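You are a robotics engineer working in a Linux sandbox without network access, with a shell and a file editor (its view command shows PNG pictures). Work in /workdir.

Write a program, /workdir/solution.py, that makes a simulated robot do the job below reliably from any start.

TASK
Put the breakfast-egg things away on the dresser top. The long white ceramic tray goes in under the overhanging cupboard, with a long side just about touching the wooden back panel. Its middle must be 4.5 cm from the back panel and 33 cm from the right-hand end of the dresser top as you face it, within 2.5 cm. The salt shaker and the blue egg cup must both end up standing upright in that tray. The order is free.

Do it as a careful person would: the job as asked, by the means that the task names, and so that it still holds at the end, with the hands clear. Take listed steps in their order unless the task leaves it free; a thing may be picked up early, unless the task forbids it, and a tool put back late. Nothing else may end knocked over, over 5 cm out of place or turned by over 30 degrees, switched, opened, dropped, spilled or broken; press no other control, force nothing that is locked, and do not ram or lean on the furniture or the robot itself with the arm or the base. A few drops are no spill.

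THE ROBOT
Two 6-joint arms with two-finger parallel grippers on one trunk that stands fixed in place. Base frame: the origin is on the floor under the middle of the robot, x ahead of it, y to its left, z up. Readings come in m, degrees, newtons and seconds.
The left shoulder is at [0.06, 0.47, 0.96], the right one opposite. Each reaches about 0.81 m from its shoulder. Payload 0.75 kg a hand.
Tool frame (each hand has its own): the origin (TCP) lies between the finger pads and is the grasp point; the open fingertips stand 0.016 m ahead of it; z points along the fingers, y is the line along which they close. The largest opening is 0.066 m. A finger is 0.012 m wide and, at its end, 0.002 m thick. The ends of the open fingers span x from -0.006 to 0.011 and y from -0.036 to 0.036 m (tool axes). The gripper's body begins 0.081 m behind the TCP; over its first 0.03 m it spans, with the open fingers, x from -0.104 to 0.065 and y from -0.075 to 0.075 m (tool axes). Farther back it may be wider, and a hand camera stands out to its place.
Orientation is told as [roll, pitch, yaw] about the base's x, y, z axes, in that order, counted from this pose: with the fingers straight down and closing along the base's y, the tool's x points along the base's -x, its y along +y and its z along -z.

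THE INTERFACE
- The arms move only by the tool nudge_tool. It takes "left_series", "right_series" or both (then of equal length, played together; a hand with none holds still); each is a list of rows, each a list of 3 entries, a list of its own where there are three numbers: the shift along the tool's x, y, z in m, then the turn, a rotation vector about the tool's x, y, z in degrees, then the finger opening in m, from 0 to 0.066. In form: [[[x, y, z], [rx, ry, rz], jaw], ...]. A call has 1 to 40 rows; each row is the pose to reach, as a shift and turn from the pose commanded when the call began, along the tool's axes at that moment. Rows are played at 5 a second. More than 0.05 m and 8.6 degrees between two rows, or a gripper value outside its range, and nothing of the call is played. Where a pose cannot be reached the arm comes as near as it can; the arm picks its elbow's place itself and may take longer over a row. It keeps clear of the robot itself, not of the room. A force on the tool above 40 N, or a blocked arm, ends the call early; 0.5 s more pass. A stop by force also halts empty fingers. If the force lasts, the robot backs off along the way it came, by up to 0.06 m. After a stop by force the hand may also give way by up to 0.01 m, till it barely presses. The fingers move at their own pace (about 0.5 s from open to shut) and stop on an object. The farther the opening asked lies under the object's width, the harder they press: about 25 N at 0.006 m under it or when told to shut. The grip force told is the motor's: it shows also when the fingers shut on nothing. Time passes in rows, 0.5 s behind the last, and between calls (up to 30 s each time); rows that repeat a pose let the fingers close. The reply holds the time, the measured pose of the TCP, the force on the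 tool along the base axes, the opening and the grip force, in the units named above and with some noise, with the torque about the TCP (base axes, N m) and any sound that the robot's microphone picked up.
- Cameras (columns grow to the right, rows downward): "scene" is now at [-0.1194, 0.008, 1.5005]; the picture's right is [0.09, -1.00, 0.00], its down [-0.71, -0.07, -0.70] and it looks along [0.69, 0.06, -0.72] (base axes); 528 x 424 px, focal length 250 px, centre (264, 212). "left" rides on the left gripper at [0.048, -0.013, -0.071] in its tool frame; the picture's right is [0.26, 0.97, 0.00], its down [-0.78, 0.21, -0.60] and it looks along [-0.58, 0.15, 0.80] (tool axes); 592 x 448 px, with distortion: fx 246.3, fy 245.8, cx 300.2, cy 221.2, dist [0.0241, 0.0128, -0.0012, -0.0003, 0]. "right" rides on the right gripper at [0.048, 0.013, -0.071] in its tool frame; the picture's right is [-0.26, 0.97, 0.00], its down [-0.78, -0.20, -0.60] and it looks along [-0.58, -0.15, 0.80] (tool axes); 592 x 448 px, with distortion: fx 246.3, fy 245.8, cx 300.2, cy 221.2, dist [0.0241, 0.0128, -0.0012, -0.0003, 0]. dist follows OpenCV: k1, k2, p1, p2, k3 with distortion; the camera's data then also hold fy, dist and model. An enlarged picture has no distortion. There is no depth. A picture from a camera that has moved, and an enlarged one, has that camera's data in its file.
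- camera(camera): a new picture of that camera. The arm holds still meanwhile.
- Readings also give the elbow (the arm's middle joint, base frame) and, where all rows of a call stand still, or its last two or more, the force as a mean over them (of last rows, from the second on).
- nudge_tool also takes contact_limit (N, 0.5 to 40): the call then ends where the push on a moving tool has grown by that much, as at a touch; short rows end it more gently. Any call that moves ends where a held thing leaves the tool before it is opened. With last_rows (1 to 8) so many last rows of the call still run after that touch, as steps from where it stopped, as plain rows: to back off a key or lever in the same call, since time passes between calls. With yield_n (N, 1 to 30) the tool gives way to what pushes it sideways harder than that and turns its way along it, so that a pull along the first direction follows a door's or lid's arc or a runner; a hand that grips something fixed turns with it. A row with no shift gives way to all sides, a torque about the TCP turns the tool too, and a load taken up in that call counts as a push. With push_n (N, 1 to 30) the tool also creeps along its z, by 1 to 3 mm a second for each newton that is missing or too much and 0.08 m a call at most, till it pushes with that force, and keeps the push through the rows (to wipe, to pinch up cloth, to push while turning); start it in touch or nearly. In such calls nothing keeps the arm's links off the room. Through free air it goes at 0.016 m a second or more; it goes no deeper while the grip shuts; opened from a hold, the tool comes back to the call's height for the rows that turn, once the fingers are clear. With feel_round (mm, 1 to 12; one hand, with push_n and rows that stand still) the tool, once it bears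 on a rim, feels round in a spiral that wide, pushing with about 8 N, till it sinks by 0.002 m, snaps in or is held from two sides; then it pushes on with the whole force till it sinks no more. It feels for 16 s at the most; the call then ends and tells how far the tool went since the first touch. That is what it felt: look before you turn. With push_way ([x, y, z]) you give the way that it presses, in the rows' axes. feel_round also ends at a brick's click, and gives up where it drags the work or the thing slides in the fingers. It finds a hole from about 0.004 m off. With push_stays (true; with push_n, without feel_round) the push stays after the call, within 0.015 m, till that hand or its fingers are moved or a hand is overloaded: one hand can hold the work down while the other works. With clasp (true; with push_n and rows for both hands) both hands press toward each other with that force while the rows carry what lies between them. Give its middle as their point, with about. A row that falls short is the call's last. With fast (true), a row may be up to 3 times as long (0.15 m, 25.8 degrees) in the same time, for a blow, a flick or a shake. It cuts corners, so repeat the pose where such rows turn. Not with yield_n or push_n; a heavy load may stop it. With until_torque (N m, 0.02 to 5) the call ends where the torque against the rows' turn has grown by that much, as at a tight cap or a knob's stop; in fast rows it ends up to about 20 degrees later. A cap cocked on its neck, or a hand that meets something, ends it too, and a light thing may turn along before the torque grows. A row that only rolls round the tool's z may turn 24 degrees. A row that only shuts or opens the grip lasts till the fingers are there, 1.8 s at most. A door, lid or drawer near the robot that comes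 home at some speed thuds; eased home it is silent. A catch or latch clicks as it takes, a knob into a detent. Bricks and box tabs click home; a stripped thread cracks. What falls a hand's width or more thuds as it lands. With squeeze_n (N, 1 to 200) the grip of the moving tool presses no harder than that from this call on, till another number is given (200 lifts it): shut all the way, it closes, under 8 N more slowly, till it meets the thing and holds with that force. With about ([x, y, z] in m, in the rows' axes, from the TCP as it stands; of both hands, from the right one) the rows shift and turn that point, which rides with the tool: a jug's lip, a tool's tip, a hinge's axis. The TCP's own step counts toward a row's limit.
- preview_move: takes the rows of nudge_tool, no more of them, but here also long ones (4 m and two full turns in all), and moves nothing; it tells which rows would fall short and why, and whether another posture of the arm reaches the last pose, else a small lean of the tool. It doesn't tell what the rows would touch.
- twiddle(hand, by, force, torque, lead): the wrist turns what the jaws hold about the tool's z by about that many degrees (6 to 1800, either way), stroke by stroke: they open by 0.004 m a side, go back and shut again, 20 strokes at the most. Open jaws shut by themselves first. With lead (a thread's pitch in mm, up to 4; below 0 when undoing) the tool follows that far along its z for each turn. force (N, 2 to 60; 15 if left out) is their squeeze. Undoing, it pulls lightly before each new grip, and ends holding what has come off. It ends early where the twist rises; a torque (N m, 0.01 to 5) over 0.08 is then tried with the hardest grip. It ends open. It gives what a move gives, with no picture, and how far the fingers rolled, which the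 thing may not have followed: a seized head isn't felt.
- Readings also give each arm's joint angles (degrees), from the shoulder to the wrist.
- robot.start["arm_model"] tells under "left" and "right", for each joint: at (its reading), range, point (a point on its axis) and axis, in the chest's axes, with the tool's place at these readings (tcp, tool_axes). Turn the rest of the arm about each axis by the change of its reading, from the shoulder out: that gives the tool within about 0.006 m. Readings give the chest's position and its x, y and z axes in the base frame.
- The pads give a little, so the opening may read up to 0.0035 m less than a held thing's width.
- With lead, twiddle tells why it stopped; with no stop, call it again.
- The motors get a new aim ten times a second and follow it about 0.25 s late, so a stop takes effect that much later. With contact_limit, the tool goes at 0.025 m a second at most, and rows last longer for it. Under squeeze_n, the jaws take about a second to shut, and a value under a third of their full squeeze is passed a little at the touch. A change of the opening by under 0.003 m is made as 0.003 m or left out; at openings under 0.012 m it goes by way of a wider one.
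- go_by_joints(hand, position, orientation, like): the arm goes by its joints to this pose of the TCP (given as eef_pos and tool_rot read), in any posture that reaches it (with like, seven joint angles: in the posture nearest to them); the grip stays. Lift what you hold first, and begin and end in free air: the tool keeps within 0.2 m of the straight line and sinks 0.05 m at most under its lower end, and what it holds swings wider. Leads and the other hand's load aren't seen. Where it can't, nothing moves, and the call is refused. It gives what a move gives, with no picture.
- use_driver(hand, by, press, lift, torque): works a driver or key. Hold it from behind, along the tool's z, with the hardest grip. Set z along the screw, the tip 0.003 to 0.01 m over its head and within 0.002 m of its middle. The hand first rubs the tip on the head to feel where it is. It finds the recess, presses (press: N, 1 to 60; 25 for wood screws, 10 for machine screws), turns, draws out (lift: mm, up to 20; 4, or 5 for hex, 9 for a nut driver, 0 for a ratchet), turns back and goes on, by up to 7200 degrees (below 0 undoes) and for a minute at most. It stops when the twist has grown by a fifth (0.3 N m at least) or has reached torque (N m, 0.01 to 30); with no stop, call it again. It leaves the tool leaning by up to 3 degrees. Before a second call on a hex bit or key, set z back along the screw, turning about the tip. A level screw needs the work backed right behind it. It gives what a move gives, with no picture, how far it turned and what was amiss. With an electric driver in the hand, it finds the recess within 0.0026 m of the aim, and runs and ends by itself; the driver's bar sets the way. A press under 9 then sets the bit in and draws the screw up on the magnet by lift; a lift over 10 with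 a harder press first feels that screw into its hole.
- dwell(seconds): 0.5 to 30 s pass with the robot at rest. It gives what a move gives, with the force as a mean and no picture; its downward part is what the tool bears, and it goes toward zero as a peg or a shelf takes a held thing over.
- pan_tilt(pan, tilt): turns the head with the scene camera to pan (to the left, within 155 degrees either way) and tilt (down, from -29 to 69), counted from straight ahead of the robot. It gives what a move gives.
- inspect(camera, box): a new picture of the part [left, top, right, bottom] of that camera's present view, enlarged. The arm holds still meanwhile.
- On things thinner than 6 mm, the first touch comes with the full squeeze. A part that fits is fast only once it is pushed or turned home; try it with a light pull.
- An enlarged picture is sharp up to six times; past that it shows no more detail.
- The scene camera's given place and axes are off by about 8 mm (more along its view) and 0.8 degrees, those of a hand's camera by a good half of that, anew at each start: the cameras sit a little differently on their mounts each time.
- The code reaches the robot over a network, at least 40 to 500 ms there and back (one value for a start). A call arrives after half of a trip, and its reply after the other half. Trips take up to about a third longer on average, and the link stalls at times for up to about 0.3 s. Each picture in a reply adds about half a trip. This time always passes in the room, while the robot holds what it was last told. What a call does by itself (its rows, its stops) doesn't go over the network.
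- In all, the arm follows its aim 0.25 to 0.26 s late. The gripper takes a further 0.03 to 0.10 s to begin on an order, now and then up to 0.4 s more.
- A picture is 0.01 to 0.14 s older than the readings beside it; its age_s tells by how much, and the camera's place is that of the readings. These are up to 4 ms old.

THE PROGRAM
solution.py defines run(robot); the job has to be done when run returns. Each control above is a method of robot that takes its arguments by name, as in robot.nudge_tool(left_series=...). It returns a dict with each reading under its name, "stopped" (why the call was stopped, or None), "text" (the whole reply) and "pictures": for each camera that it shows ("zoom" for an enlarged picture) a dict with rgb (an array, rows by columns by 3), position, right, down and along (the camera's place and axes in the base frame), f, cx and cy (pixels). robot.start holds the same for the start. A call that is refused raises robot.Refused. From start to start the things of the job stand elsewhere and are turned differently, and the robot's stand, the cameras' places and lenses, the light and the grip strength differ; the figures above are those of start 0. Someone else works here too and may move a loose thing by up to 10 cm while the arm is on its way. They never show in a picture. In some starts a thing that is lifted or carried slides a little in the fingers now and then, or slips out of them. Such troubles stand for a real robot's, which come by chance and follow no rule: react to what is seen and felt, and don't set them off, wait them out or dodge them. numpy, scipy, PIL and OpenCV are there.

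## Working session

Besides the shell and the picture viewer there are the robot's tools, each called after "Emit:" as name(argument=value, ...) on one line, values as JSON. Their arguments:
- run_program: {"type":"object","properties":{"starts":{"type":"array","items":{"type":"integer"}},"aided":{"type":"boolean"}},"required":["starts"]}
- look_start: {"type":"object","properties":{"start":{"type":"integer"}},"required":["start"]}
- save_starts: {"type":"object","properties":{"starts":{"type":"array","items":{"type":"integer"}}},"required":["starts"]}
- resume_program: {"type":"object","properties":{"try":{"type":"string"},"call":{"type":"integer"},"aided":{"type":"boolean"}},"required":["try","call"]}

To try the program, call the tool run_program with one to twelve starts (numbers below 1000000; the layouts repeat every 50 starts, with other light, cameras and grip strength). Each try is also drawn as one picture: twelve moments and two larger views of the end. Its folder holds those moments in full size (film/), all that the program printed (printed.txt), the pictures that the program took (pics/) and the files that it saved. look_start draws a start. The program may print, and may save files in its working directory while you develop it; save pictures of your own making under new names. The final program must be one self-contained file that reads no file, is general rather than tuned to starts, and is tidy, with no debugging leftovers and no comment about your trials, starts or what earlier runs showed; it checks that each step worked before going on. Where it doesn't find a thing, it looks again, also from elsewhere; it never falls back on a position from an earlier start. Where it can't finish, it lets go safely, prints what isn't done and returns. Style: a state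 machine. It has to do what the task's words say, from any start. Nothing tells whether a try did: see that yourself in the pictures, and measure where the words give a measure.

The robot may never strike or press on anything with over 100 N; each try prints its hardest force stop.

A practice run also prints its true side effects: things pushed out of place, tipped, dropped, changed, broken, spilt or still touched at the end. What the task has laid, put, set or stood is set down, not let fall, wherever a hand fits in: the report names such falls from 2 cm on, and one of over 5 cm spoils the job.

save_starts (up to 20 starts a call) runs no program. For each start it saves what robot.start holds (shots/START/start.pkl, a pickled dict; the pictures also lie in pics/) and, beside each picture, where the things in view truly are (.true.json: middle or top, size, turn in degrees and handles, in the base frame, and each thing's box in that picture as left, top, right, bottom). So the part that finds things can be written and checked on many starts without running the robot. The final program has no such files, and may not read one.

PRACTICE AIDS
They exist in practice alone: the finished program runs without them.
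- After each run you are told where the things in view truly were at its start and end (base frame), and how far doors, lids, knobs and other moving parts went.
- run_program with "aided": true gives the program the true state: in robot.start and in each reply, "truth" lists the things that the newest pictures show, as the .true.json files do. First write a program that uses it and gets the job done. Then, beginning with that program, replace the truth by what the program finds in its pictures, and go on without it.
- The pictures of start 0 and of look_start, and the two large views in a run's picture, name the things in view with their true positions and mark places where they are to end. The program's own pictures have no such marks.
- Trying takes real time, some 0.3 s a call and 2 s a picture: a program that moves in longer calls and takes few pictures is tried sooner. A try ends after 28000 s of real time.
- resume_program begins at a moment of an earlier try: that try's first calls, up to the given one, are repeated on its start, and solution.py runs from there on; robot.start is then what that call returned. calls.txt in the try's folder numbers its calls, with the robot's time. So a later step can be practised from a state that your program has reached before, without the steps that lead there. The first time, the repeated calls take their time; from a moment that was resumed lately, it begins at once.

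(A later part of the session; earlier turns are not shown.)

```bash
cd /workdir; ls; ls dev; cat build.sh; python res.py 020; wc -l dev/p*.py
```

```text
__pycache__
build.sh
dev
geo0.py
m.png
m0.png
m1.png
m2.png
mont.py
old3
pics
res.py
runs
shots
solution.py
start0
t.py
truthlist.py
base0.py
bench.py
blue.py
cal.pkl
cal.py
cal2.pkl
cal2.py
cal3.py
calshape.py
cams.pkl
data.py
ex1.py
ex2.py
ex3.py
ex4.py
ex5.py
ex6.py
ex7.py
exlib.py
kf.py
kf2.py
kf3.py
kin0.py
layouts.pkl
lib.py
p0_head.py
p1_arm.py
p2_vision.py
p3_shapes.py
p4_plan.py
p5_eyes.py
p6_job.py
patch1.py
patch2.py
patch3.py
simplan.py
stress.py
stress2.py
t.py
t2.py
tail.py
v1.py
v2.py
watch.py
why.py
#!/bin/bash
cd /workdir/dev; cat p0_head.py p1_arm.py p2_vision.py p3_shapes.py p4_plan.py p5_eyes.py p6_job.py > ../solution.py
[ "$1" = dev ] && cat tail.py $2 >> ../solution.py
python -m py_compile ../solution.py && wc -l ../solution.py
start53 SEARCH REJECTED REJECTED sal/r58 SETBACK egg/r50 sal/r50 tra/l40 | q t0.20 s0.00 c0.50 h0.39 cal0.57 chi23 F31 | tray(-45.8,331.0,-0.1) sal(-0,-54) egg(3,29) 195.3
start55 SEARCH REJECTED REJECTED REJECTED sal/l42 SETBACK egg/l27 sal/l42 tra/l40 | q t0.73 s0.00 c0.49 h0.33 cal0.55 chi3 F32 | tray(-45.2,329.9,0.5) sal(-1,25) egg(1,-54) 188.7
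start59 SEARCH REJECTED REJECTED REJECTED sal/r50 SETBACK sal/l50 egg/r50 tra/l40 | q t0.61 s0.00 c0.47 h0.36 cal0.58 chi3 F32 | tray(-45.6,331.9,1.0) sal(2,25) egg(4,-53) 210.8
start62 SEARCH REJECTED REJECTED REJECTED REJECTED REJECTED egg/r50 sal/r58 tra/l40 | q t0.24 s0.00 c0.49 h0.38 cal0.59 chi32 F33 | tray(-45.6,331.0,0.9) sal(-2,-54) egg(-0,26) 184.0
   49 dev/p0_head.py
  222 dev/p1_arm.py
  200 dev/p2_vision.py
   96 dev/p3_shapes.py
  420 dev/p4_plan.py
  222 dev/p5_eyes.py
  357 dev/p6_job.py
   12 dev/patch1.py
   17 dev/patch2.py
    8 dev/patch3.py
 1603 total
```

```bash
cd /workdir/dev; cat p0_head.py p1_arm.py p2_vision.py p3_shapes.py
```

```text
"""Stand the salt shaker and the egg cup in the tray and put the tray against the back panel.

Lengths are in metres and, unless a name says otherwise, in the robot's base frame.
"""
import itertools
from dataclasses import dataclass, replace
from enum import Enum, auto

import cv2
import numpy as np
from scipy import ndimage
from scipy.linalg import block_diag
from scipy.spatial.transform import Rotation

UP = np.array([0.0, 0.0, 1.0])


class Setback(Exception):
    """A step did not work out; the state machine recovers and looks at the scene again."""


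def unit(vector):
    return vector / np.linalg.norm(vector, axis=-1, keepdims=True)


def rot_z(angle):
    c, s = np.cos(angle), np.sin(angle)
    o, i = np.zeros_like(c), np.ones_like(c)
    return np.stack([c, -s, o, s, c, o, o, o, i], -1).reshape(np.shape(c) + (3, 3))


def rot_y(angle):
    c, s = np.cos(angle), np.sin(angle)
    o, i = np.zeros_like(c), np.ones_like(c)
    return np.stack([c, o, s, o, i, o, -s, o, c], -1).reshape(np.shape(c) + (3, 3))


def rot_of(vector):
    return Rotation.from_rotvec(vector).as_matrix()


def vector_of(rotation):
    return Rotation.from_matrix(rotation).as_rotvec()


def heading(azimuth):
    return np.array([np.cos(azimuth), np.sin(azimuth), 0.0])


# ---------------------------------------------------------------------------------------------
# Arms
# ---------------------------------------------------------------------------------------------

SHOULDER = {"left": np.array([0.06, 0.47, 0.96]), "right": np.array([0.06, -0.47, 0.96])}
UPPER_ARM, FOREARM, HAND_LENGTH = 0.3059, 0.3, 0.1997
FINGERS_DOWN = np.diag([-1.0, 1.0, -1.0])
OPEN = 0.066
ROW_TIME = 0.2
# How far off the six joints' zeros, the shoulder's place and the fingers' place in the hand may be
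ARM_ERRORS = np.r_[np.radians([1.7, 0.5, 0.5, 3.0, 2.0, 2.5]), 0.01, 0.01, 0.003, 0.003, 0.003, 0.003]


@dataclass
class Pose:
    """A place and its axes (the columns of rot)."""

    pos: np.ndarray
    rot: np.ndarray

    def apply(self, points):
        return points @ self.rot.T + self.pos

    def local(self, points):
        return (points - self.pos) @ self.rot

    def then(self, other):
        return Pose(self.apply(other.pos), self.rot @ other.rot)

    def inverse(self):
        return Pose(-self.rot.T @ self.pos, self.rot.T)

    def shifted(self, shift):
        return Pose(self.pos + shift, self.rot)

    def toward(self, other, share):
        """The pose that share of the way to another; for several shares, a stack of poses."""
        shift, turn = other.pos - self.pos, vector_of(self.rot.T @ other.rot)
        return Pose(self.pos + np.multiply.outer(share, shift), self.rot @ rot_of(np.multiply.outer(share, turn)))

    def step_to(self, other):
        """The shift and the rotation vector that lead to another pose, as six numbers."""
        return np.concatenate([other.pos - self.pos, vector_of(other.rot @ self.rot.T)])

    def distance(self, other):
        """The length and the angle of the way to another pose."""
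        return np.linalg.norm(self.step_to(other).reshape(2, 3), axis=1)


ORIGIN = Pose(np.zeros(3), np.eye(3))


def tool_axes(azimuth, pitch):
    """Fingers pointing along azimuth, pitch below the level, closing along a level line."""
    return rot_z(azimuth) @ rot_y(pitch + np.pi / 2)


def joints_of(side, pose):
    """Waist, upper arm's lean, elbow's bend, forearm roll, wrist pitch and wrist roll.

    The pose may hold a stack of places and axes.
    """
    x, y, z = (pose.pos - HAND_LENGTH * pose.rot[..., 2] - SHOULDER[side]).T
    cosine = (x**2 + y**2 + z**2 - UPPER_ARM**2 - FOREARM**2) / (2 * UPPER_ARM * FOREARM)
    waist, bend = np.arctan2(y, x), np.arccos(np.clip(cosine, -1, 1))
    lean = np.arctan2(np.hypot(x, y), z) - np.arctan2(FOREARM * np.sin(bend), UPPER_ARM + FOREARM * np.cos(bend))
    rest = (rot_y(-lean - bend) @ rot_z(-waist) @ pose.rot).T
    return np.array([waist, lean, bend, np.arctan2(rest[2, 1], rest[2, 0]),
                     np.arccos(np.clip(rest[2, 2], -1, 1)), np.arctan2(rest[1, 2], -rest[0, 2])])


def tool_of(side, joints):
    waist, lean, bend, roll, pitch, twist = joints
    upper, fore = rot_z(waist) @ rot_y(lean), rot_z(waist) @ rot_y(lean + bend)
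    rot = fore @ rot_z(roll) @ rot_y(pitch) @ rot_z(twist)
    return Pose(SHOULDER[side] + UPPER_ARM * upper[:, 2] + FOREARM * fore[:, 2] + HAND_LENGTH * rot[:, 2], rot)


def friction_lag(joints):
    """Reading less command of each joint while it rises (first row) and falls (second row)."""
    shoulder = 1.7 + 1.6 * np.sin(joints[1])
    return np.radians([[-0.2, 0.05, -0.12, -0.28, -0.37, -0.28], [0.2, shoulder, 1.2, 0.28, 0.45, 0.28]])


class Link:
    """Calls the robot and keeps its newest readings."""

    def __init__(self, robot):
        self.robot = robot
        self.readings = dict(robot.start)

    def call(self, control, **arguments):
        try:
            reply = getattr(self.robot, control)(**arguments)
        except self.robot.Refused as refusal:
            raise Setback(f"{control} was refused: {refusal}") from refusal
        self.readings.update(reply)
        return reply


class Arm:
    """One arm. Its commands lead each joint by its friction lag, so the tool keeps to the path.

    Poses are given as the head camera sees the scene. The arm's own readings differ from that by
    its errors (see ARM_ERRORS), which a Kalman filter learns from what the hand's camera sees.
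    """

    def __init__(self, link, side):
        self.link, self.side = link, side
        self.rest = Pose(np.array([0.26, SHOULDER[side][1] + 0.05, 1.08]), tool_axes(0.0, np.radians(80)))
        self.jaw = OPEN
        self.aim = self.errors = self.doubt = None
        self.lag_bias = np.zeros((2, 6))
        self.failed_poses = []  # where taking a thing did not work
        self.forget_errors()

    def reading(self, name):
        return self.link.readings[f"{self.side}_{name}"]

    def gap(self):
        return self.reading("finger_gap")

    def pose(self):
        return self._tool_at(self._joints(), self.errors)

    def joints_for(self, tool):
        """What the joints read with the tool at a pose, or at each of a stack."""
        bare = tool.shifted(-self.errors[6:9] - tool.rot @ self.errors[9:])
        return (joints_of(self.side, bare).T - self.errors[:6]).T

    def forget_errors(self):
        self.errors, self.doubt = np.zeros(12), np.diag(ARM_ERRORS**2)

    def doubt_at(self, tool):
        """The covariance of the step from a pose of the tool to where it would truly be."""
        effects = self._effects(tool)
        return effects @ self.doubt @ effects.T

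    def learn(self, step, information):
        """Take in that the tool seems to be this step away from where it was thought to be."""
        effects = self._effects(self.pose())
        self.doubt = np.linalg.inv(np.linalg.inv(self.doubt) + effects.T @ information @ effects)
        self.errors = self.errors + self.doubt @ effects.T @ information @ step
        self.doubt[6:9, 6:9] += 0.001**2 * np.eye(3)  # the head places each thing a little differently

    def take_over(self):
        """Command the present pose, so that the commanded pose is known from here on."""
        self.aim = tool_of(self.side, self._joints())
        self.link.call("go_by_joints", hand=self.side, position=list(self.reading("eef_pos")),
                       orientation=list(self.reading("tool_rot")), like=list(self.reading("joint angles")))

    def grip(self, jaw):
        self.jaw = jaw
        self._play([self.aim] * 3)

    def move(self, *waypoints, speed, within=None, touching=False):
        """Go through the poses in straight lines and, if asked, trim the last one to a distance."""
        self._follow(waypoints, speed, touching)
        for _ in range(2 if within else 0):
            if self.pose().distance(waypoints[-1])[0] > within:
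                self._follow(waypoints[-1:], 0.03, touching)

    def _joints(self):
        turn = Rotation.from_euler("xyz", self.reading("tool_rot"), degrees=True).as_matrix()
        return joints_of(self.side, Pose(np.array(self.reading("eef_pos"), float), turn @ FINGERS_DOWN))

    def _tool_at(self, joints, errors):
        tool = tool_of(self.side, joints + errors[:6])
        return tool.shifted(errors[6:9] + tool.rot @ errors[9:])

    def _effects(self, tool):
        """The tool's step for a unit of each error."""
        joints, small = self.joints_for(tool), 1e-5
        tools = [self._tool_at(joints, self.errors + change) for change in small * np.eye(13, 12, -1)]
        return np.transpose([tools[0].step_to(changed) for changed in tools[1:]]) / small

    def _follow(self, waypoints, speed, touching):
        path = [self.pose()]
        for goal in waypoints:
            begin = path[-1]
            length, angle = begin.distance(goal)
            seconds = 1.4 * max(length / speed, angle / (4.0 * speed))
            count = int(np.ceil(seconds / ROW_TIME)) + 1
            shares = (1 - np.cos(np.pi * np.arange(1, count + 1) / count)) / 2
            path += [begin.toward(goal, share) for share in shares]
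        wanted = np.unwrap([self.joints_for(pose) for pose in path], axis=0)
        reached, command = wanted[0].copy(), joints_of(self.side, self.aim)
        way, run, aims = np.zeros(6, int), np.zeros(6), []
        for joints in wanted[1:]:
            step = joints - reached
            moves = np.abs(step) > np.radians(0.04)
            new_way = np.where(moves, step < 0, way).astype(int)
            run = np.where(new_way == way, run, 0) + np.abs(step) * moves
            way = new_way
            lag = (friction_lag(joints) + self.lag_bias)[way, np.arange(6)]
            command = np.where(moves, joints - lag, command)
            reached = np.where(moves, joints, reached)
            aims.append(tool_of(self.side, command))
        self._play(aims + aims[-1:])
        miss = (self._joints() - wanted[-1] + np.pi) % (2 * np.pi) - np.pi
        if not touching and np.abs(miss).max() < np.radians(1.5):
            learnt = self.lag_bias[way, np.arange(6)] + 0.6 * miss * (run > 0)
            self.lag_bias[way, np.arange(6)] = np.clip(learnt, -np.radians(0.7), np.radians(0.7))

    def _play(self, aims):
        steps, last = [], self.aim
        for aim in aims:
            length, angle = last.distance(aim)
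            parts = int(max(length / 0.045, angle / np.radians(8))) + 1
            steps += [last.toward(aim, (k + 1) / parts) for k in range(parts)]
            last = aim
        for first in range(0, len(steps), 40):
            batch = steps[first:first + 40]
            rows = [[self.aim.local(aim.pos).tolist(),
                     np.degrees(vector_of(self.aim.rot.T @ aim.rot)).tolist(), self.jaw] for aim in batch]
            reply = self.link.call("nudge_tool", **{f"{self.side}_series": rows})
            if reply["stopped"]:
                self.take_over()
                raise Setback(f"the {self.side} arm was {reply['stopped']}")
            self.aim = batch[-1]




# ---------------------------------------------------------------------------------------------
# Pictures: a thing is found by laying the edges of its shape over the edges in a picture
# ---------------------------------------------------------------------------------------------

@dataclass
class Edge:
    """A line on a thing. Seen along it, the layer is higher on the left.

    An edge of the layer "lines" only has to run along a line in the picture, however faint.
    """

    line: np.ndarray
    layer: str = "pale"
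    weight: float = 1.0

    def length(self):
        return np.linalg.norm(np.diff(self.line, axis=0), axis=1).sum()


def resampled(line, step):
    """Evenly spaced points of a line, and its direction at each."""
    run = np.r_[0, np.cumsum(np.linalg.norm(np.diff(line, axis=0), axis=1))]
    marks = np.linspace(0, run[-1], max(2, int(run[-1] / step) + 1))
    points = np.column_stack([np.interp(marks, run, values) for values in line.T])
    return (points[1:] + points[:-1]) / 2, np.diff(points, axis=0)


def line_field(grey):
    """On each crest of the gradient, its direction as a doubled angle, so that its sign drops out."""
    smooth = cv2.GaussianBlur(grey, (0, 0), 0.8)
    dx, dy = cv2.Sobel(smooth, -1, 1, 0), cv2.Sobel(smooth, -1, 0, 1)
    crests = cv2.Canny((8 * dx).astype(np.int16), (8 * dy).astype(np.int16), 40, 40, L2gradient=True) > 0
    return np.dstack([dx**2 - dy**2, 2 * dx * dy]) * (crests / (dx**2 + dy**2 + 600))[..., None]


class View:
    """A picture with its camera. Hidden pixels count neither for nor against a thing."""

    def __init__(self, picture):
        self.pose = Pose(np.array(picture["position"], float),
                         np.column_stack([picture[axis] for axis in ("right", "down", "along")]))
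        self.focal = np.array([picture["f"], picture.get("fy", picture["f"])])
        self.centre = np.array([picture["cx"], picture["cy"]]) - 0.5
        rgb = picture["rgb"].astype(np.float32)
        self.hidden = np.zeros(rgb.shape[:2], np.uint8)
        if picture.get("dist") is not None:
            matrix = np.vstack([np.column_stack([np.diag(self.focal), self.centre]), UP])
            maps = cv2.initUndistortRectifyMap(matrix, np.array(picture["dist"], float), None, matrix,
                                               rgb.shape[1::-1], cv2.CV_32FC1)
            rgb = cv2.remap(rgb, *maps, cv2.INTER_CUBIC, borderMode=cv2.BORDER_REPLICATE).clip(0, 255)
            self.hidden = cv2.remap(self.hidden, *maps, cv2.INTER_NEAREST, borderValue=1)
        red, green, _ = np.log(rgb + 15).transpose(2, 0, 1)
        self.layers = {"pale": green, "dark": -red, "red": red - green,
                       "blue": (rgb[..., 2] - rgb[..., 0]) / 60, "lines": line_field(rgb[..., 2])}
        self.blurred = {}

    def pixels(self, points):
        return self._through_lens(self.pose.local(points))

    def _through_lens(self, points):
        return points[..., :2] / np.maximum(points[..., 2:], 1e-3) * self.focal + self.centre

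    def hide(self, points, margin=0):
        """Hide the convex body with these corners, and a margin of pixels round it."""
        hull = cv2.convexHull(np.clip(self.pixels(points), -2e4, 2e4).astype(np.int32))
        cv2.fillConvexPoly(self.hidden, hull, 1)
        cv2.polylines(self.hidden, [hull], True, 1, 2 * margin + 1)
        self.blurred.clear()

    def hide_spheres(self, centres, radii):
        for centre, radius in zip(centres, radii):
            if self.pose.local(centre)[2] > radius:
                cv2.circle(self.hidden, self.pixels(centre).astype(int).tolist(),
                           int(radius / self.pose.local(centre)[2] * self.focal[0]), 1, -1)
        self.blurred.clear()

    def values(self, layer, blur, pixels):
        if (layer, blur) not in self.blurred:
            shown = 1 - self.hidden.astype(np.float32)
            total = cv2.GaussianBlur((self.layers[layer].T * shown.T).T, (0, 0), blur)
            weight = np.where(self.hidden, np.nan, cv2.GaussianBlur(shown, (0, 0), blur))
            self.blurred[layer, blur] = np.ascontiguousarray((total.T / weight.T).T)
        return cv2.remap(self.blurred[layer, blur], pixels.astype(np.float32), None, cv2.INTER_LINEAR,
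                         borderValue=(np.nan, np.nan))

    def match(self, layer, reach, left, right):
        """How well, from -1 to 1, the picture shows an edge between these pixels."""
        if layer == "lines":
            along, across = np.moveaxis(self.values(layer, 0.6 * reach, (left + right) / 2), -1, 0)
            x, y = np.moveaxis(unit(left - right), -1, 0)
            return np.tanh(1.5 * reach * (along * (x**2 - y**2) + across * 2 * x * y))
        contrast = self.values(layer, 0.5 * reach, left) - self.values(layer, 0.5 * reach, right)
        return contrast / (np.abs(contrast) + 0.3)

    def scorer(self, shape, pose, reach, count=120):
        """A function that tells, for a stack of poses near this one, how well each bit of edge shows.

        The picture is compared reach pixels to either side of the edge.
        """
        eye = pose.local(self.pose.pos)
        edges = shape(eye)
        step = sum(edge.weight * edge.length() for edge in edges) / count
        sides = {}
        for edge in edges:
            points, along = resampled(edge.line, step / edge.weight)
            rays = points - eye
            left = unit(np.cross(along, rays)) * np.linalg.norm(rays, axis=1)[:, None] * reach / self.focal[0]
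            sides.setdefault(edge.layer, []).append([points + left, points - left])
        sides = {layer: np.vstack(np.hstack(pairs)) for layer, pairs in sides.items()}

        def score(poses):
            turns = (self.pose.rot.T @ poses.rot).transpose(0, 2, 1)
            matches = []
            for layer, points in sides.items():
                pixels = self._through_lens(points @ turns + self.pose.local(poses.pos)[:, None])
                matches.append(self.match(layer, reach, *np.split(pixels, 2, axis=1)))
            return np.hstack(matches)

        return score

    def pixel_size(self, place):
        return np.linalg.norm(place - self.pose.pos) / self.focal[0]


@dataclass
class Sighting:
    pose: Pose
    quality: float  # how well the visible edges match, up to 1
    shown: float  # the share of the edges that is in view
    merit: float  # both in one figure, to rank sightings by


def mean_score(scores):
    return np.where(np.isnan(scores), 0.15, scores).mean(axis=1)


def spread_of(shift, turn, axes=np.eye(3)):
    """Six steps that tell how far a thing may shift along the axes and turn (degrees) about them."""
    return block_diag(axes * shift, axes * np.radians(turn))


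def fit(view, shape, guess, spread, pivot=np.zeros(3)):
    """The best pose near a guess, given how far it may shift and turn about a point of its frame.

    A cloud of trial poses is drawn together round its best members, on ever sharper pictures.
    """
    random = np.random.default_rng(0)

    def poses_of(trials):
        steps = trials @ spread.T
        rots = rot_of(steps[..., 3:]) @ guess.rot
        return Pose(guess.apply(pivot) + steps[..., :3] - rots @ pivot, rots)

    play = np.linalg.norm(poses_of(np.eye(6)).pos - guess.pos, 2)
    first_reach = np.clip(0.4 * play / view.pixel_size(guess.pos), 2, 8)
    mean, covariance, count = np.zeros(6), np.eye(6), 1500
    for reach in np.geomspace(first_reach, 1.5, 4).round(1):
        score = view.scorer(shape, poses_of(mean), reach)
        for _ in range(4):
            trials = mean + random.standard_normal((count, 6)) @ np.linalg.cholesky(covariance).T
            merit = mean_score(score(poses_of(trials))) - 0.004 * (trials**2).sum(axis=1)
            elite = trials[np.argsort(-merit)[:25]]
            mean, count = elite.mean(axis=0), 250
            covariance = 1.2 * np.cov(elite.T) + 0.1 * covariance + 1e-6 * np.eye(6)
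    return judge(view, shape, poses_of(mean))


def judge(view, shape, pose):
    scores = view.scorer(shape, pose, 2.0)(Pose(pose.pos[None], pose.rot[None]))
    seen = scores[~np.isnan(scores)]
    return Sighting(pose, seen.mean() if len(seen) else 0.0, len(seen) / scores.size, mean_score(scores)[0])


def information(view, shape, pose, pivot):
    """How firmly the edges in view fix a thing's shift and its turn about a place (an inverse covariance)."""
    lines = [resampled(pose.apply(edge.line), 0.003) for edge in shape(pose.local(view.pose.pos))]
    points, along = np.hstack(lines)
    across = unit(np.cross(along, points - view.pose.pos))
    shown = ~np.isnan(view.values("pale", 1.0, view.pixels(points)[None])[0])
    rows = np.hstack([across, np.cross(points - pivot, across)])[shown]
    return rows.T @ rows / 0.004**2


def scan(view, shape, places, rots, step):
    """The best few of these places and turns for a shape, well apart from each other."""
    tiles = np.unique(np.floor((places - places.min(axis=0)) / (25 * step)), axis=0, return_inverse=True)[1].ravel()
    merits = np.empty((len(places), len(rots)))
    for tile, (index, rot) in itertools.product(range(tiles.max() + 1), enumerate(rots)):
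        here = places[tiles == tile]
        reach = max(2, round(0.6 * step / view.pixel_size(here.mean(axis=0))))
        score = view.scorer(shape, Pose(here.mean(axis=0), rot), reach, 60)
        merits[tiles == tile, index] = mean_score(score(Pose(here, rot[None])))
    merit, poses = merits.max(axis=1), []
    while len(poses) < 3 and merit.max() > 0:
        best = merit.argmax()
        poses.append(Pose(places[best], rots[merits[best].argmax()]))
        merit[np.linalg.norm(places - places[best], axis=1) < 0.025] = 0
    return poses


# ---------------------------------------------------------------------------------------------
# Shapes: each gives the edges that show from an eye, in the thing's own frame
# ---------------------------------------------------------------------------------------------

TOP = 0.89
TRAY_HALF = np.array([0.0425, 0.1])
TRAY_HEIGHT, TRAY_FLOOR, TRAY_WALL = 0.025, 0.005, 0.0045
SALT_PROFILE = np.array([[0.0179, 0.0048], [0.0171, 0.0342], [0.0165, 0.0537]])
CAP_PROFILE = np.array([[0.0163, 0.069], [0.0163, 0.08]])
GLASS_PROFILE = np.array([[0.0205, 0.0], [0.0185, 0.055], [0.0163, 0.069], [0.0163, 0.08], [0.011, 0.086], [0, 0.088]])
CUP_PROFILE = np.array([[0.02, 0.0], [0.0082, 0.0122], [0.0203, 0.034], [0.0229, 0.052]])
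CUP_MOUTH = (0.0203, 0.0517)
FINGER_EDGE = np.array([[0.0134, 0.0157, -0.013], [0.0082, 0.0004, 0.016], [-0.0017, 0.0, 0.016],
                        [-0.0185, 0.0047, -0.03]])
FINGER_CORNERS = np.array([*FINGER_EDGE, [0.026, 0.028, -0.036], [0.03, 0.0, -0.05], [-0.03, 0.006, -0.06],
                           [0.03, 0.04, -0.06]])


def lathe_outline(profile, eye):
    """The outline of a round body whose profile lists radius and height."""
    radius, height = profile.T
    away = np.hypot(eye[0], eye[1])
    corners = np.arctan2(np.r_[height, height] - eye[2], away + np.r_[radius, -radius])
    angle = corners.min() + np.ptp(corners) * (1 - np.cos(np.linspace(0, np.pi, 50))) / 2
    length = np.hypot(away, eye[2] - height.mean()) + np.linspace(-0.045, 0.045, 400)
    x, z = away - np.outer(np.cos(angle), length), eye[2] + np.outer(np.sin(angle), length)
    square = np.interp(z, height, radius, 0, 0) ** 2 - x**2
    widest = np.arange(len(angle)), np.argmax(square / length**2, axis=1)
    half = np.column_stack([x[widest], np.sqrt(np.abs(square[widest])), z[widest]])[square[widest] > 0]
    return np.vstack([half[::-1] * [1, -1, 1], half]) @ rot_z(np.arctan2(eye[1], eye[0])).T


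def round_line(eye, radius, height, angle):
    """Points of a round body, at angles counted from the side that faces the eye."""
    angle = angle + np.arctan2(eye[1], eye[0])
    return np.column_stack(np.broadcast_arrays(radius * np.cos(angle), radius * np.sin(angle), height))


def cup_shape(eye):
    """Its outline looks the same when it lies with its foot to the eye; the mouth tells them apart."""
    outline = lathe_outline(CUP_PROFILE, eye)
    end = CUP_MOUTH if eye[2] > CUP_MOUTH[1] / 2 else CUP_PROFILE[0]
    return [Edge(outline, "blue"), Edge(outline, "lines", 0.5),
            Edge(round_line(eye, *end, np.linspace(-1.2, 1.2, 11)), "lines", 3)]


def shaker_shape(eye):
    """The sides of the salt and the cap, the rings round them, and the dark line round the salt."""
    away = np.hypot(eye[0], eye[1])
    if away < 0.018 + 0.3 * max(eye[2] - 0.088, -eye[2]):  # seen from an end, it shows that end and its outline
        end = GLASS_PROFILE[2:] if eye[2] > 0 else GLASS_PROFILE[:2]
        return [Edge(lathe_outline(profile, eye), "lines") for profile in (end, GLASS_PROFILE)]
    grazing = np.arccos(min(1.0, 0.018 / away))
    sides = [round_line(eye, *profile.T, side * grazing) for profile in (SALT_PROFILE, CAP_PROFILE) for side in (1, -1)]
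    rings = [round_line(eye, *ring, np.linspace(-1.3, 1.3, 11)) for ring in (*SALT_PROFILE, *CAP_PROFILE)]
    dark_line = [Edge(rings[1] + 0.0006 * UP), Edge(rings[1][::-1] - 0.0006 * UP)]
    return [Edge(line, "lines") for line in sides + rings] + dark_line


def tray_ring(inset, height, corner=0.008):
    angle = np.concatenate([np.linspace(0, np.pi / 2, 5) + quarter * np.pi / 2 for quarter in range(4)])
    outward = np.column_stack([np.cos(angle), np.sin(angle)])
    signs = np.repeat([[1, 1], [-1, 1], [-1, -1], [1, -1]], 5, axis=0)
    ring = signs * (TRAY_HALF - corner) + outward * (corner - inset)
    return np.column_stack([ring, np.full(len(ring), height)]), outward


def tray_shape(eye):
    rim, outward = tray_ring(0.0, TRAY_HEIGHT - 0.0015)
    foot = tray_ring(0.0005, 0.0025)[0]
    facing = ((eye - rim)[:, :2] * outward).sum(axis=1) > 0
    outline = np.where(facing[:, None], foot, rim)
    return [Edge(np.vstack([outline, outline[:1]]))]


def both_fingers(points, gap):
    left = points + [0, gap / 2, 0]
    return left, left * [1, -1, 1]


def fingers_shape(gap):
    left, right = both_fingers(FINGER_EDGE, gap)
    return lambda eye: [Edge(left, "dark"), Edge(right[::-1], "dark")]


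def dresser_shape(eye):
    """The origin is the back right corner of the top; x points into the back panel."""
    lines = [[[-0.16, 0.005, 0], [-0.38, 0.005, 0]],  # the right-hand end of the top
             [[-0.178, 0.0245, 0.3], [-0.178, 0.0245, 0.03]],  # both front edges of the side panel
             [[-0.178, 0.0415, 0.3], [-0.178, 0.0415, 0.03]],
             [[0, 0.45, 0], [0, 0.05, 0]],  # the foot of the back panel
             [[-0.4355, 0.02, 0], [-0.4355, 0.45, 0]],  # both sides of the gleam on the front edge
             [[-0.4415, 0.45, 0], [-0.4415, 0.02, 0]]]
    return [Edge(np.array(line)) for line in lines]
```

```bash
cd /workdir/dev; cat p4_plan.py
```

```text
# ---------------------------------------------------------------------------------------------
# The scene, and the planning of moves in it
# ---------------------------------------------------------------------------------------------

GOAL = np.array([-0.045, 0.33, 0.0])  # the tray's middle in the dresser's frame
SLOTS = (0.026, -0.056)  # where along the tray an item is stood
TOP_DEPTH = 0.435
CARRY_HEIGHT = TRAY_HEIGHT + 0.011
SAFE_HEIGHT = TOP + 0.125  # fingers up here pass over everything that is to be put away
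HOPELESS = 20.0  # the cost put on a move for which no way is found
FAR = 2.0
FURNITURE = {"back panel": ([0, 0, 0], [FAR, FAR, FAR]),
             "side panel": ([-0.178, 0.024, 0], [0, 0.042, FAR]),
             "cupboard": ([-0.24, 0.015, 0.35], [0, FAR, FAR])}


@dataclass(frozen=True, eq=False)
class Thing:
    """Its frame has the origin under its middle and z up when it stands."""

    name: str
    shape: object
    likely: float  # qualities of a sighting that may be the thing, and that surely is
    sure: float
    radius: float
    height: float
    grip_height: float
    gaps: tuple  # the least and the most that the fingers read when they hold it
    opening: float
    leave_opening: float

    @property
    def grip_point(self):
        return self.grip_height * UP

    def take_opening(self, pose):
        """A lying item leaves the fingers less room."""
        return self.opening if is_upright(pose) else 0.056


TRAY = Thing("tray", tray_shape, 0.45, 0.6, 0.109, TRAY_HEIGHT, 0.03, (0.002, 0.012), 0.026, 0.02)
SHAKER = Thing("salt shaker", shaker_shape, 0.29, 0.42, 0.021, 0.088, 0.05, (0.029, 0.044), OPEN, 0.06)
CUP = Thing("egg cup", cup_shape, 0.35, 0.47, 0.023, 0.052, 0.039, (0.032, 0.048), OPEN, 0.06)
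ITEMS = (SHAKER, CUP)


def tilt_of(pose):
    return np.arccos(np.clip(pose.rot[2, 2], -1, 1))


def is_upright(pose):
    return tilt_of(pose) < np.radians(12)


def yaw_of(pose):
    return np.arctan2(pose.rot[1, 0], pose.rot[0, 0])


def levelled(pose, height):
    return Pose(np.r_[pose.pos[:2], height], rot_z(yaw_of(pose)))


def outside(excess):
    """The distance from a body, given by how much a point exceeds it in each direction."""
    return np.linalg.norm(np.maximum(excess, 0), axis=-1) + np.minimum(excess.max(axis=-1), 0)


def distance_from(thing, points):
    """Of points in the thing's frame; of the tray only the walls count."""
    if thing is TRAY:
        sideways = np.abs(outside(np.abs(points[..., :2]) - TRAY_HALF + TRAY_WALL / 2)) - TRAY_WALL / 2
    else:
        sideways = np.linalg.norm(points[..., :2], axis=-1) - thing.radius
    return outside(np.stack([sideways, np.abs(points[..., 2] - thing.height / 2) - thing.height / 2], -1))


def spheres_of(thing):
    """Centres and radii of spheres that fill out a thing."""
    if thing is TRAY:
        ring = tray_ring(0.004, TRAY_HEIGHT / 2)[0]
        centres = resampled(np.vstack([ring, ring[:1]]), 0.015)[0]
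        return centres, np.full(len(centres), 0.004)
    heights = np.linspace(thing.radius - 0.005, thing.height - thing.radius + 0.005, 4)
    return np.outer(heights, UP), np.full(4, thing.radius)


def hand_spheres(gap):
    """Centres (tool frame) and radii of spheres that cover the gripper."""
    finger = np.array([[0.003 + across * (0.003 + 0.36 * back), 0.002 + outer * min(0.5 * back, 0.026), 0.014 - back]
                       for back in np.linspace(0, 0.07, 8) for across in (-1, 0, 1) for outer in (0, 1)])
    rail = [[x, y, -0.089, 0.015] for x in (-0.007, 0.018) for y in np.linspace(-0.062, 0.062, 6)]
    rest = [[0.051, -0.013, -0.081, 0.016], [0.051, 0.013, -0.081, 0.016], [-0.015, 0, -0.118, 0.03],
            [-0.06, 0, -0.12, 0.028], [-0.092, 0, -0.12, 0.03], [0, 0, -0.16, 0.038], [0, 0, -0.2, 0.038]]
    fingers, body = np.vstack(both_fingers(finger, gap)), np.array(rail + rest)
    return np.vstack([fingers, body[:, :3]]), np.r_[np.full(len(fingers), 0.002), body[:, 3]]


def arm_spheres(arm, tools, gap):
    """The spheres of the hand and the forearm for a stack of tool poses, and the joint angles."""
    joints = arm.joints_for(tools)
    centres, radii = hand_spheres(gap)
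    forearm = (rot_z(joints[0]) @ rot_y(joints[1] + joints[2]))[:, None, :, 2]
    wrist = (tools.pos - HAND_LENGTH * tools.rot[..., 2])[:, None]
    centres = [centres @ tools.rot.transpose(0, 2, 1) + tools.pos[:, None],
               wrist - forearm * np.linspace(0.03, FOREARM, 8)[:, None]]
    return np.hstack(centres), np.r_[radii, np.full(8, 0.036)], joints


def crowding(clearance, least, weight):
    """The cost of passing something so closely."""
    return np.inf if clearance < least else weight * max(0.0, 1 - clearance / 0.025) ** 2


@dataclass
class Scene:
    dresser: Pose
    caddies: np.ndarray  # the front right corner of their row, in the dresser's frame
    poses: dict

    def goal(self):
        return Pose(self.dresser.apply(GOAL), self.dresser.rot)

    def tray_miss(self):
        """How far an end of the tray is in front of its place, or half its shift to the side."""
        ends = self.goal().local(self.poses[TRAY].apply(TRAY_HALF[1] * np.array([[0, 1, 0], [0, -1, 0]])))
        return max(-ends[:, 0].min(), abs(ends[:, 1].mean()) / 2)

    def over_tray(self, places):
        if TRAY not in self.poses:
            return np.zeros(places.shape[:-1], bool)
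        return (np.abs(self.poses[TRAY].local(places)[..., :2]) < TRAY_HALF - 0.012).all(axis=-1)

    def contents(self):
        return [item for item in ITEMS if item in self.poses and self.poses[item].pos[2] < TOP + TRAY_HEIGHT + 0.005
                and self.over_tray(self.poses[item].apply(item.grip_point))]

    def support(self, places):
        """The height of what an item would rest on."""
        return TOP + TRAY_FLOOR * self.over_tray(places)

    def waiting(self):
        return [item for item in ITEMS if not (is_upright(self.poses[item]) and item in self.contents())]

    def with_moved(self, thing, pose):
        """The scene after a move; the tray takes along what is in it."""
        poses = {**self.poses, thing: pose}
        for item in self.contents() if thing is TRAY else []:
            poses[item] = pose.then(self.poses[TRAY].inverse()).then(self.poses[item])
        return replace(self, poses=poses)

    def on_top(self, places, margin):
        x, y, _ = self.dresser.local(places).T
        return (x > margin - TOP_DEPTH) & (x < -0.02) & (y > margin)

    def crowding(self, centres, radii, ignored):
        cost = 0.0
        boxes = {**FURNITURE, "caddies": ([*self.caddies, 0], [0, FAR, 0.16])}
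        local = self.dresser.local(centres)
        for name, (low, high) in boxes.items():
            if name not in ignored:
                cost += crowding((outside(np.maximum(low - local, local - high)) - radii).min(), 0.003, 3.5)
        for thing, pose in self.poses.items():
            if thing not in ignored:
                clearance = (distance_from(thing, pose.local(centres)) - radii).min()
                cost += crowding(clearance, 0.0, 0.7) if thing is TRAY else crowding(clearance, 0.004, 3)
        return cost


def sampled(waypoints):
    """A stack of poses along the straight lines between the waypoints."""
    legs = []
    for begin, end in zip(waypoints, waypoints[1:]):
        length, angle = begin.distance(end)
        legs.append(begin.toward(end, np.linspace(0, 1, 2 + int(max(min(length / 0.015, 14), angle / 0.15)))))
    return Pose(np.vstack([leg.pos for leg in legs]), np.vstack([leg.rot for leg in legs]))


def posture_cost(joints):
    """Near full stretch the joints' friction reads as a force; a straight wrist swings round."""
    _, lean, bend, roll, pitch, twist = degrees = np.degrees(joints)
    if (bend.min() < 24 or bend.max() > 150 or lean.max() > 78 or not 8 < pitch.min() <= pitch.max() < 122
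            or np.abs([roll, twist]).max() > 168 or np.abs(np.diff(degrees)).max() > 40):
        return np.inf
    return 2 * max(0.0, (48 - bend.min()) / 18) ** 2 + max(0.0, (24 - pitch.min()) / 12) ** 2


def way_cost(scene, arm, waypoints, gap, ignored):
    tools = sampled(waypoints)
    centres, radii, joints = arm_spheres(arm, tools, gap)
    cost = posture_cost(joints) + crowding((centres[..., 2] - radii).min() - TOP, 0.002, 0.3)
    return cost + scene.crowding(centres, radii, ignored) if np.isfinite(cost) else cost


def way_in(tool):
    """From in front of the cupboard to a place over the things, then along the fingers."""
    over = tool.shifted(tool.rot[:, 2] * max(SAFE_HEIGHT - tool.pos[2], 0.0) / min(tool.rot[2, 2], -0.4))
    gate = Pose(np.array([min(over.pos[0], 0.42), over.pos[1], SAFE_HEIGHT + 0.025]), tool.rot)
    return [gate, over, tool]


def access_cost(scene, arm, thing, tool, opening):
    """The cost of coming to a thing with open fingers, or of leaving it."""
    if arm.joints_for(tool)[2] < np.radians(24):
        return np.inf
    failures = sum((tool.distance(failed) < [0.02, 0.17]).all() for failed in arm.failed_poses)
    return 3 * failures + way_cost(scene, arm, [arm.rest, *way_in(tool)], opening, [] if thing is TRAY else [thing])


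@dataclass
class Move:
    thing: Thing
    arm: Arm
    grip: Pose  # the tool in the thing's frame
    route: list  # the thing's poses, from where it is taken to where it is left
    cost: float = 0.0

    def tools(self):
        return [pose.then(self.grip) for pose in self.route]

    def route_cost(self, scene):
        tools = self.tools()
        ignored = [TRAY, *scene.contents(), "back panel"] if self.thing is TRAY else [self.thing]
        cost = way_cost(scene, self.arm, tools, self.thing.gaps[1], ignored)
        if not np.isfinite(cost):
            return cost
        centres, radii = spheres_of(self.thing)
        stack = sampled(tools)
        load = self.grip.local(centres) @ stack.rot.transpose(0, 2, 1) + stack.pos[:, None]
        if self.thing is TRAY and not scene.on_top(load.mean(axis=1), 0.02).all():
            return np.inf
        gone = np.linalg.norm(stack.pos - stack.pos[0], axis=1, keepdims=True)
        radii = radii - np.maximum(0.008 - 0.4 * gone, 0)  # the thing may begin in touch with another
        lengths, angles = np.transpose([a.distance(b) for a, b in zip(tools, tools[1:])])
        return cost + scene.crowding(load, radii, ignored) + 2 * lengths.sum() + 0.2 * angles.sum()


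def grips_for(scene, thing):
    """Tool poses in the thing's frame, each with a cost for a slant that is less handy."""
    if thing is TRAY:
        x, y = TRAY_HALF - TRAY_WALL / 2
        spots = [([0, side * y], 0.0) for side in (1, -1)]
        spots += [([side * x, along], np.pi / 2) for side in (1, -1) for along in (-0.06, 0, 0.06)]
        return [(Pose([*spot, thing.grip_height] - 0.008 * heading(wall + way), tool_axes(wall + way, np.radians(pitch))),
                 0.3 * ((pitch - 45) / 20) ** 2)
                for spot, wall in spots for way in (0, np.pi) for pitch in (40, 45, 52, 65, 80)]
    if is_upright(scene.poses[thing]):
        return [(Pose(thing.grip_point, tool_axes(0.0, np.radians(pitch))), 0.3 * ((pitch - 52) / 20) ** 2)
                for pitch in (27, 34, 42, 50, 58, 70)]
    return [(Pose(thing.grip_point - 0.004 * heading(roll), tool_axes(roll, np.radians(pitch)) @ rot_z(flip)),
             0.1 * flip + 2 * abs(roll))
            for pitch in (-50, -35, -20, 0, 25, 35, 45, 55) for flip in (0.0, np.pi) for roll in (0.0, -0.26, 0.26)]


def stances(thing, arm, pose):
    """A standing item is round, so it can be faced from any side: its poses for this arm."""
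    if thing is TRAY or not is_upright(pose):
        return [(pose, 0.0)]
    x, y, _ = pose.pos - SHOULDER[arm.side]
    return [(Pose(pose.pos, rot_z(np.arctan2(y, x) + turn)), 0.3 * turn**2) for turn in np.radians(range(-60, 61, 15))]


def lifted(item, pose):
    """High enough to pass over the tray's wall and, if the item lies, to be turned up."""
    if tilt_of(pose) < np.radians(45):
        return levelled(pose, TOP + CARRY_HEIGHT)
    return pose.shifted(UP * max(0.0, TOP + 0.062 - pose.apply(item.grip_point)[2]))


def routes(scene, thing, start, end):
    """The straight route and some detours."""
    if thing is TRAY:
        at_panel = scene.dresser.local(end.pos)[0] > GOAL[0] - 0.01
        head, tail = [start], [end.shifted(-0.03 * scene.dresser.rot[:, 0]), end] if at_panel else [end]
    elif np.linalg.norm((end.pos - start.pos)[:2]) < 0.012 and start.distance(end)[1] < np.radians(45):
        return [[start, end.shifted(UP * max(start.pos[2] - end.pos[2], 0.006)), end]]
    else:
        lean = 0.01 * unit((end.pos - start.pos) * [1, 1, 0] + 1e-6)
        head, tail = [start, lifted(thing, start).shifted(lean)], [lifted(thing, end), end]
        if is_upright(end) and not is_upright(head[1]):
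            head.append(Pose(np.r_[start.apply(thing.grip_point)[:2], TOP + CARRY_HEIGHT], end.rot))
    middle = head[-1].toward(tail[0], 0.5)
    half = middle.pos - head[-1].pos
    aside = np.cross(UP, half) / (np.linalg.norm(half) + 1e-6)
    detours = [half * [1, -1, 0], half * [-1, 1, 0], *np.outer([-0.04, 0.04, -0.08, 0.08, -0.13, 0.13], aside)]
    return [head + tail] + [head + [middle.shifted(detour)] + tail for detour in detours]


def cheapest(scene, thing, options):
    """Of (cost, arm, grip, start, end) options, the move that is cheapest with its route."""
    best = None
    for cost, arm, grip, start, end in sorted(options, key=lambda option: option[0])[:16]:
        if not np.isfinite(cost) or best and cost + 0.3 >= best.cost:
            break
        for route in routes(scene, thing, start, end):
            move = Move(thing, arm, grip, route)
            move.cost = cost + move.route_cost(scene)
            if move.cost < (best.cost if best else np.inf):
                best = move
            if move.cost < cost + 1.2:
                break
    return best


def endings(scene, arm, thing, grip, places):
    """The poses in which a thing can be left at these places, each with its cost."""
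    return [(cost + access_cost(scene.with_moved(thing, end), arm, thing, end.then(grip), thing.leave_opening), end)
            for place in places for end, cost in stances(thing, arm, place)]


def plan_move(scene, arms, thing, places):
    """The best way to take a thing to one of these places, or None."""
    options = []
    for arm, (grip, grip_cost) in itertools.product(arms, grips_for(scene, thing)):
        starts = [(cost + access_cost(scene, arm, thing, start.then(grip), thing.take_opening(start)), start)
                  for start, cost in stances(thing, arm, scene.poses[thing])]
        starts = sorted((pair for pair in starts if np.isfinite(pair[0])), key=lambda pair: pair[0])[:2]
        ends = sorted(endings(scene, arm, thing, grip, places), key=lambda pair: pair[0])[:3] if starts else []
        options += [(grip_cost + first + last, arm, grip, start, end) for first, start in starts for last, end in ends]
    return cheapest(scene, thing, options)


def plan_rest_of_move(scene, move, places):
    """The best way on to one of these places for a thing that is already held, or None."""
    start = move.arm.pose().then(move.grip.inverse())
    return cheapest(scene, move.thing, [(cost + 0.3 * start.distance(end)[1], move.arm, move.grip, start, end)
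                                        for cost, end in endings(scene, move.arm, move.thing, move.grip, places)])


def free_slots(scene, item):
    tray = scene.poses[TRAY]
    slots = [Pose(tray.apply(np.array([0, along, TRAY_FLOOR])), tray.rot) for along in SLOTS]
    return [slot for slot in slots if all(other is item or np.linalg.norm(slot.pos - scene.poses[other].pos) > 0.06
                                          for other in scene.contents())]


def top_grid(scene, step):
    """Places all over the top, but for those under the caddies."""
    x, y = np.mgrid[0.01 - TOP_DEPTH:-0.015:step, 0.015:0.75:step].reshape(2, -1)
    return scene.dresser.apply(np.column_stack([x, y, 0 * x])[(x < scene.caddies[0]) | (y < scene.caddies[1])])


def is_free(scene, item, pose):
    centres, radii = spheres_of(item)
    centres = pose.apply(centres)
    return (scene.on_top(centres, 0.025).all() and not scene.over_tray(centres).any()
            and scene.crowding(centres, radii + 0.005, [item]) < 0.8)


def free_places(scene, item, near, count, step=0.03):
    """Bare places on the top for an item to stand on, nearest first."""
    places = np.vstack([np.r_[near[:2], TOP], top_grid(scene, step)])
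    poses = (Pose(place, np.eye(3)) for place in places[np.argsort(np.linalg.norm(places - near, axis=1))])
    return list(itertools.islice((pose for pose in poses if is_free(scene, item, pose)), count))


def handier_poses(scene, thing):
    """Where a thing could be put first, so that the job gets easier."""
    if thing is TRAY:
        places = top_grid(scene, 0.035)
        places = places[scene.on_top(places, 0.06) & (scene.dresser.local(places)[:, 1] > 0.12)]
        effort = np.linalg.norm(places - scene.poses[TRAY].pos, axis=1)
        for place in [scene.poses[item].pos for item in scene.waiting()]:
            shoulder = min(SHOULDER.values(), key=lambda shoulder: np.linalg.norm(shoulder - place))
            effort += 5 * np.maximum(np.linalg.norm(places - shoulder, axis=1) - 0.62, 0)
        centres, radii = spheres_of(TRAY)
        poses = (Pose(place, scene.dresser.rot) for place in places[np.argsort(effort)])
        free = (pose for pose in poses if scene.crowding(pose.apply(centres), radii, [TRAY, *scene.contents()]) < 0.05
                and len(replace(scene, poses={**scene.poses, TRAY: pose}).contents()) <= len(scene.contents()))
        return list(itertools.islice(free, 14))
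    if thing not in scene.waiting():
        return free_slots(scene, thing)
    here = scene.poses[thing]
    poses = free_places(scene, thing, np.array([min(here.pos[0], 0.42), here.pos[1], TOP]), 6, 0.06)
    if not is_upright(here):
        turns = [rot_z(azimuth) @ rot_y(np.pi / 2) for azimuth in np.radians([180, 135, 225, 90, 270, 45, -45])]
        lying = [Pose(pose.pos + thing.radius * UP - rot @ thing.grip_point, rot) for pose in poses for rot in turns]
        poses += [pose for pose in lying if is_free(scene, thing, pose)]
    return poses


def plan_directly(scene, arms):
    """The next move of the job itself, or None, and the cost of the loading or the last slide."""
    if not scene.waiting():
        move = plan_move(scene, arms, TRAY, [scene.goal()])
        return move, move.cost if move else HOPELESS
    best, best_cost = None, HOPELESS * len(scene.waiting())
    for item in scene.waiting():
        for slot in free_slots(scene, item):
            move = plan_move(scene, arms, item, [slot])
            if move and move.cost < best_cost:
                after = scene.with_moved(item, move.route[-1])
                cost = move.cost + (min(plan_directly(after, arms)[1], 8.0) if after.waiting() else 0.0)
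                if cost < best_cost:
                    best, best_cost = move, cost
    return best, best_cost


def plan_preparing(scene, arms, thing, cost_to_beat):
    """A move of this thing that makes the job easier, or None."""
    best = None
    for tried, pose in enumerate(handier_poses(scene, thing)):
        if best and tried >= 3:
            break
        move = plan_move(scene, arms, thing, [pose])
        cost = plan_directly(scene.with_moved(thing, pose), arms)[1] + 0.4 * move.cost + 0.5 if move else np.inf
        if cost < cost_to_beat:
            best, cost_to_beat = move, cost
    return best


def plan_next(scene, arms):
    """Load the tray where the arms reach well, then slide it to the back panel."""
    move, cost = plan_directly(scene, arms)
    if not move or scene.waiting() and cost > 2.6 * len(scene.waiting()):
        move = plan_preparing(scene, arms, TRAY, cost) or move
    for item in sorted(ITEMS, key=scene.contents().__contains__):
        move = move or plan_preparing(scene, arms, item, cost)
    return move
```

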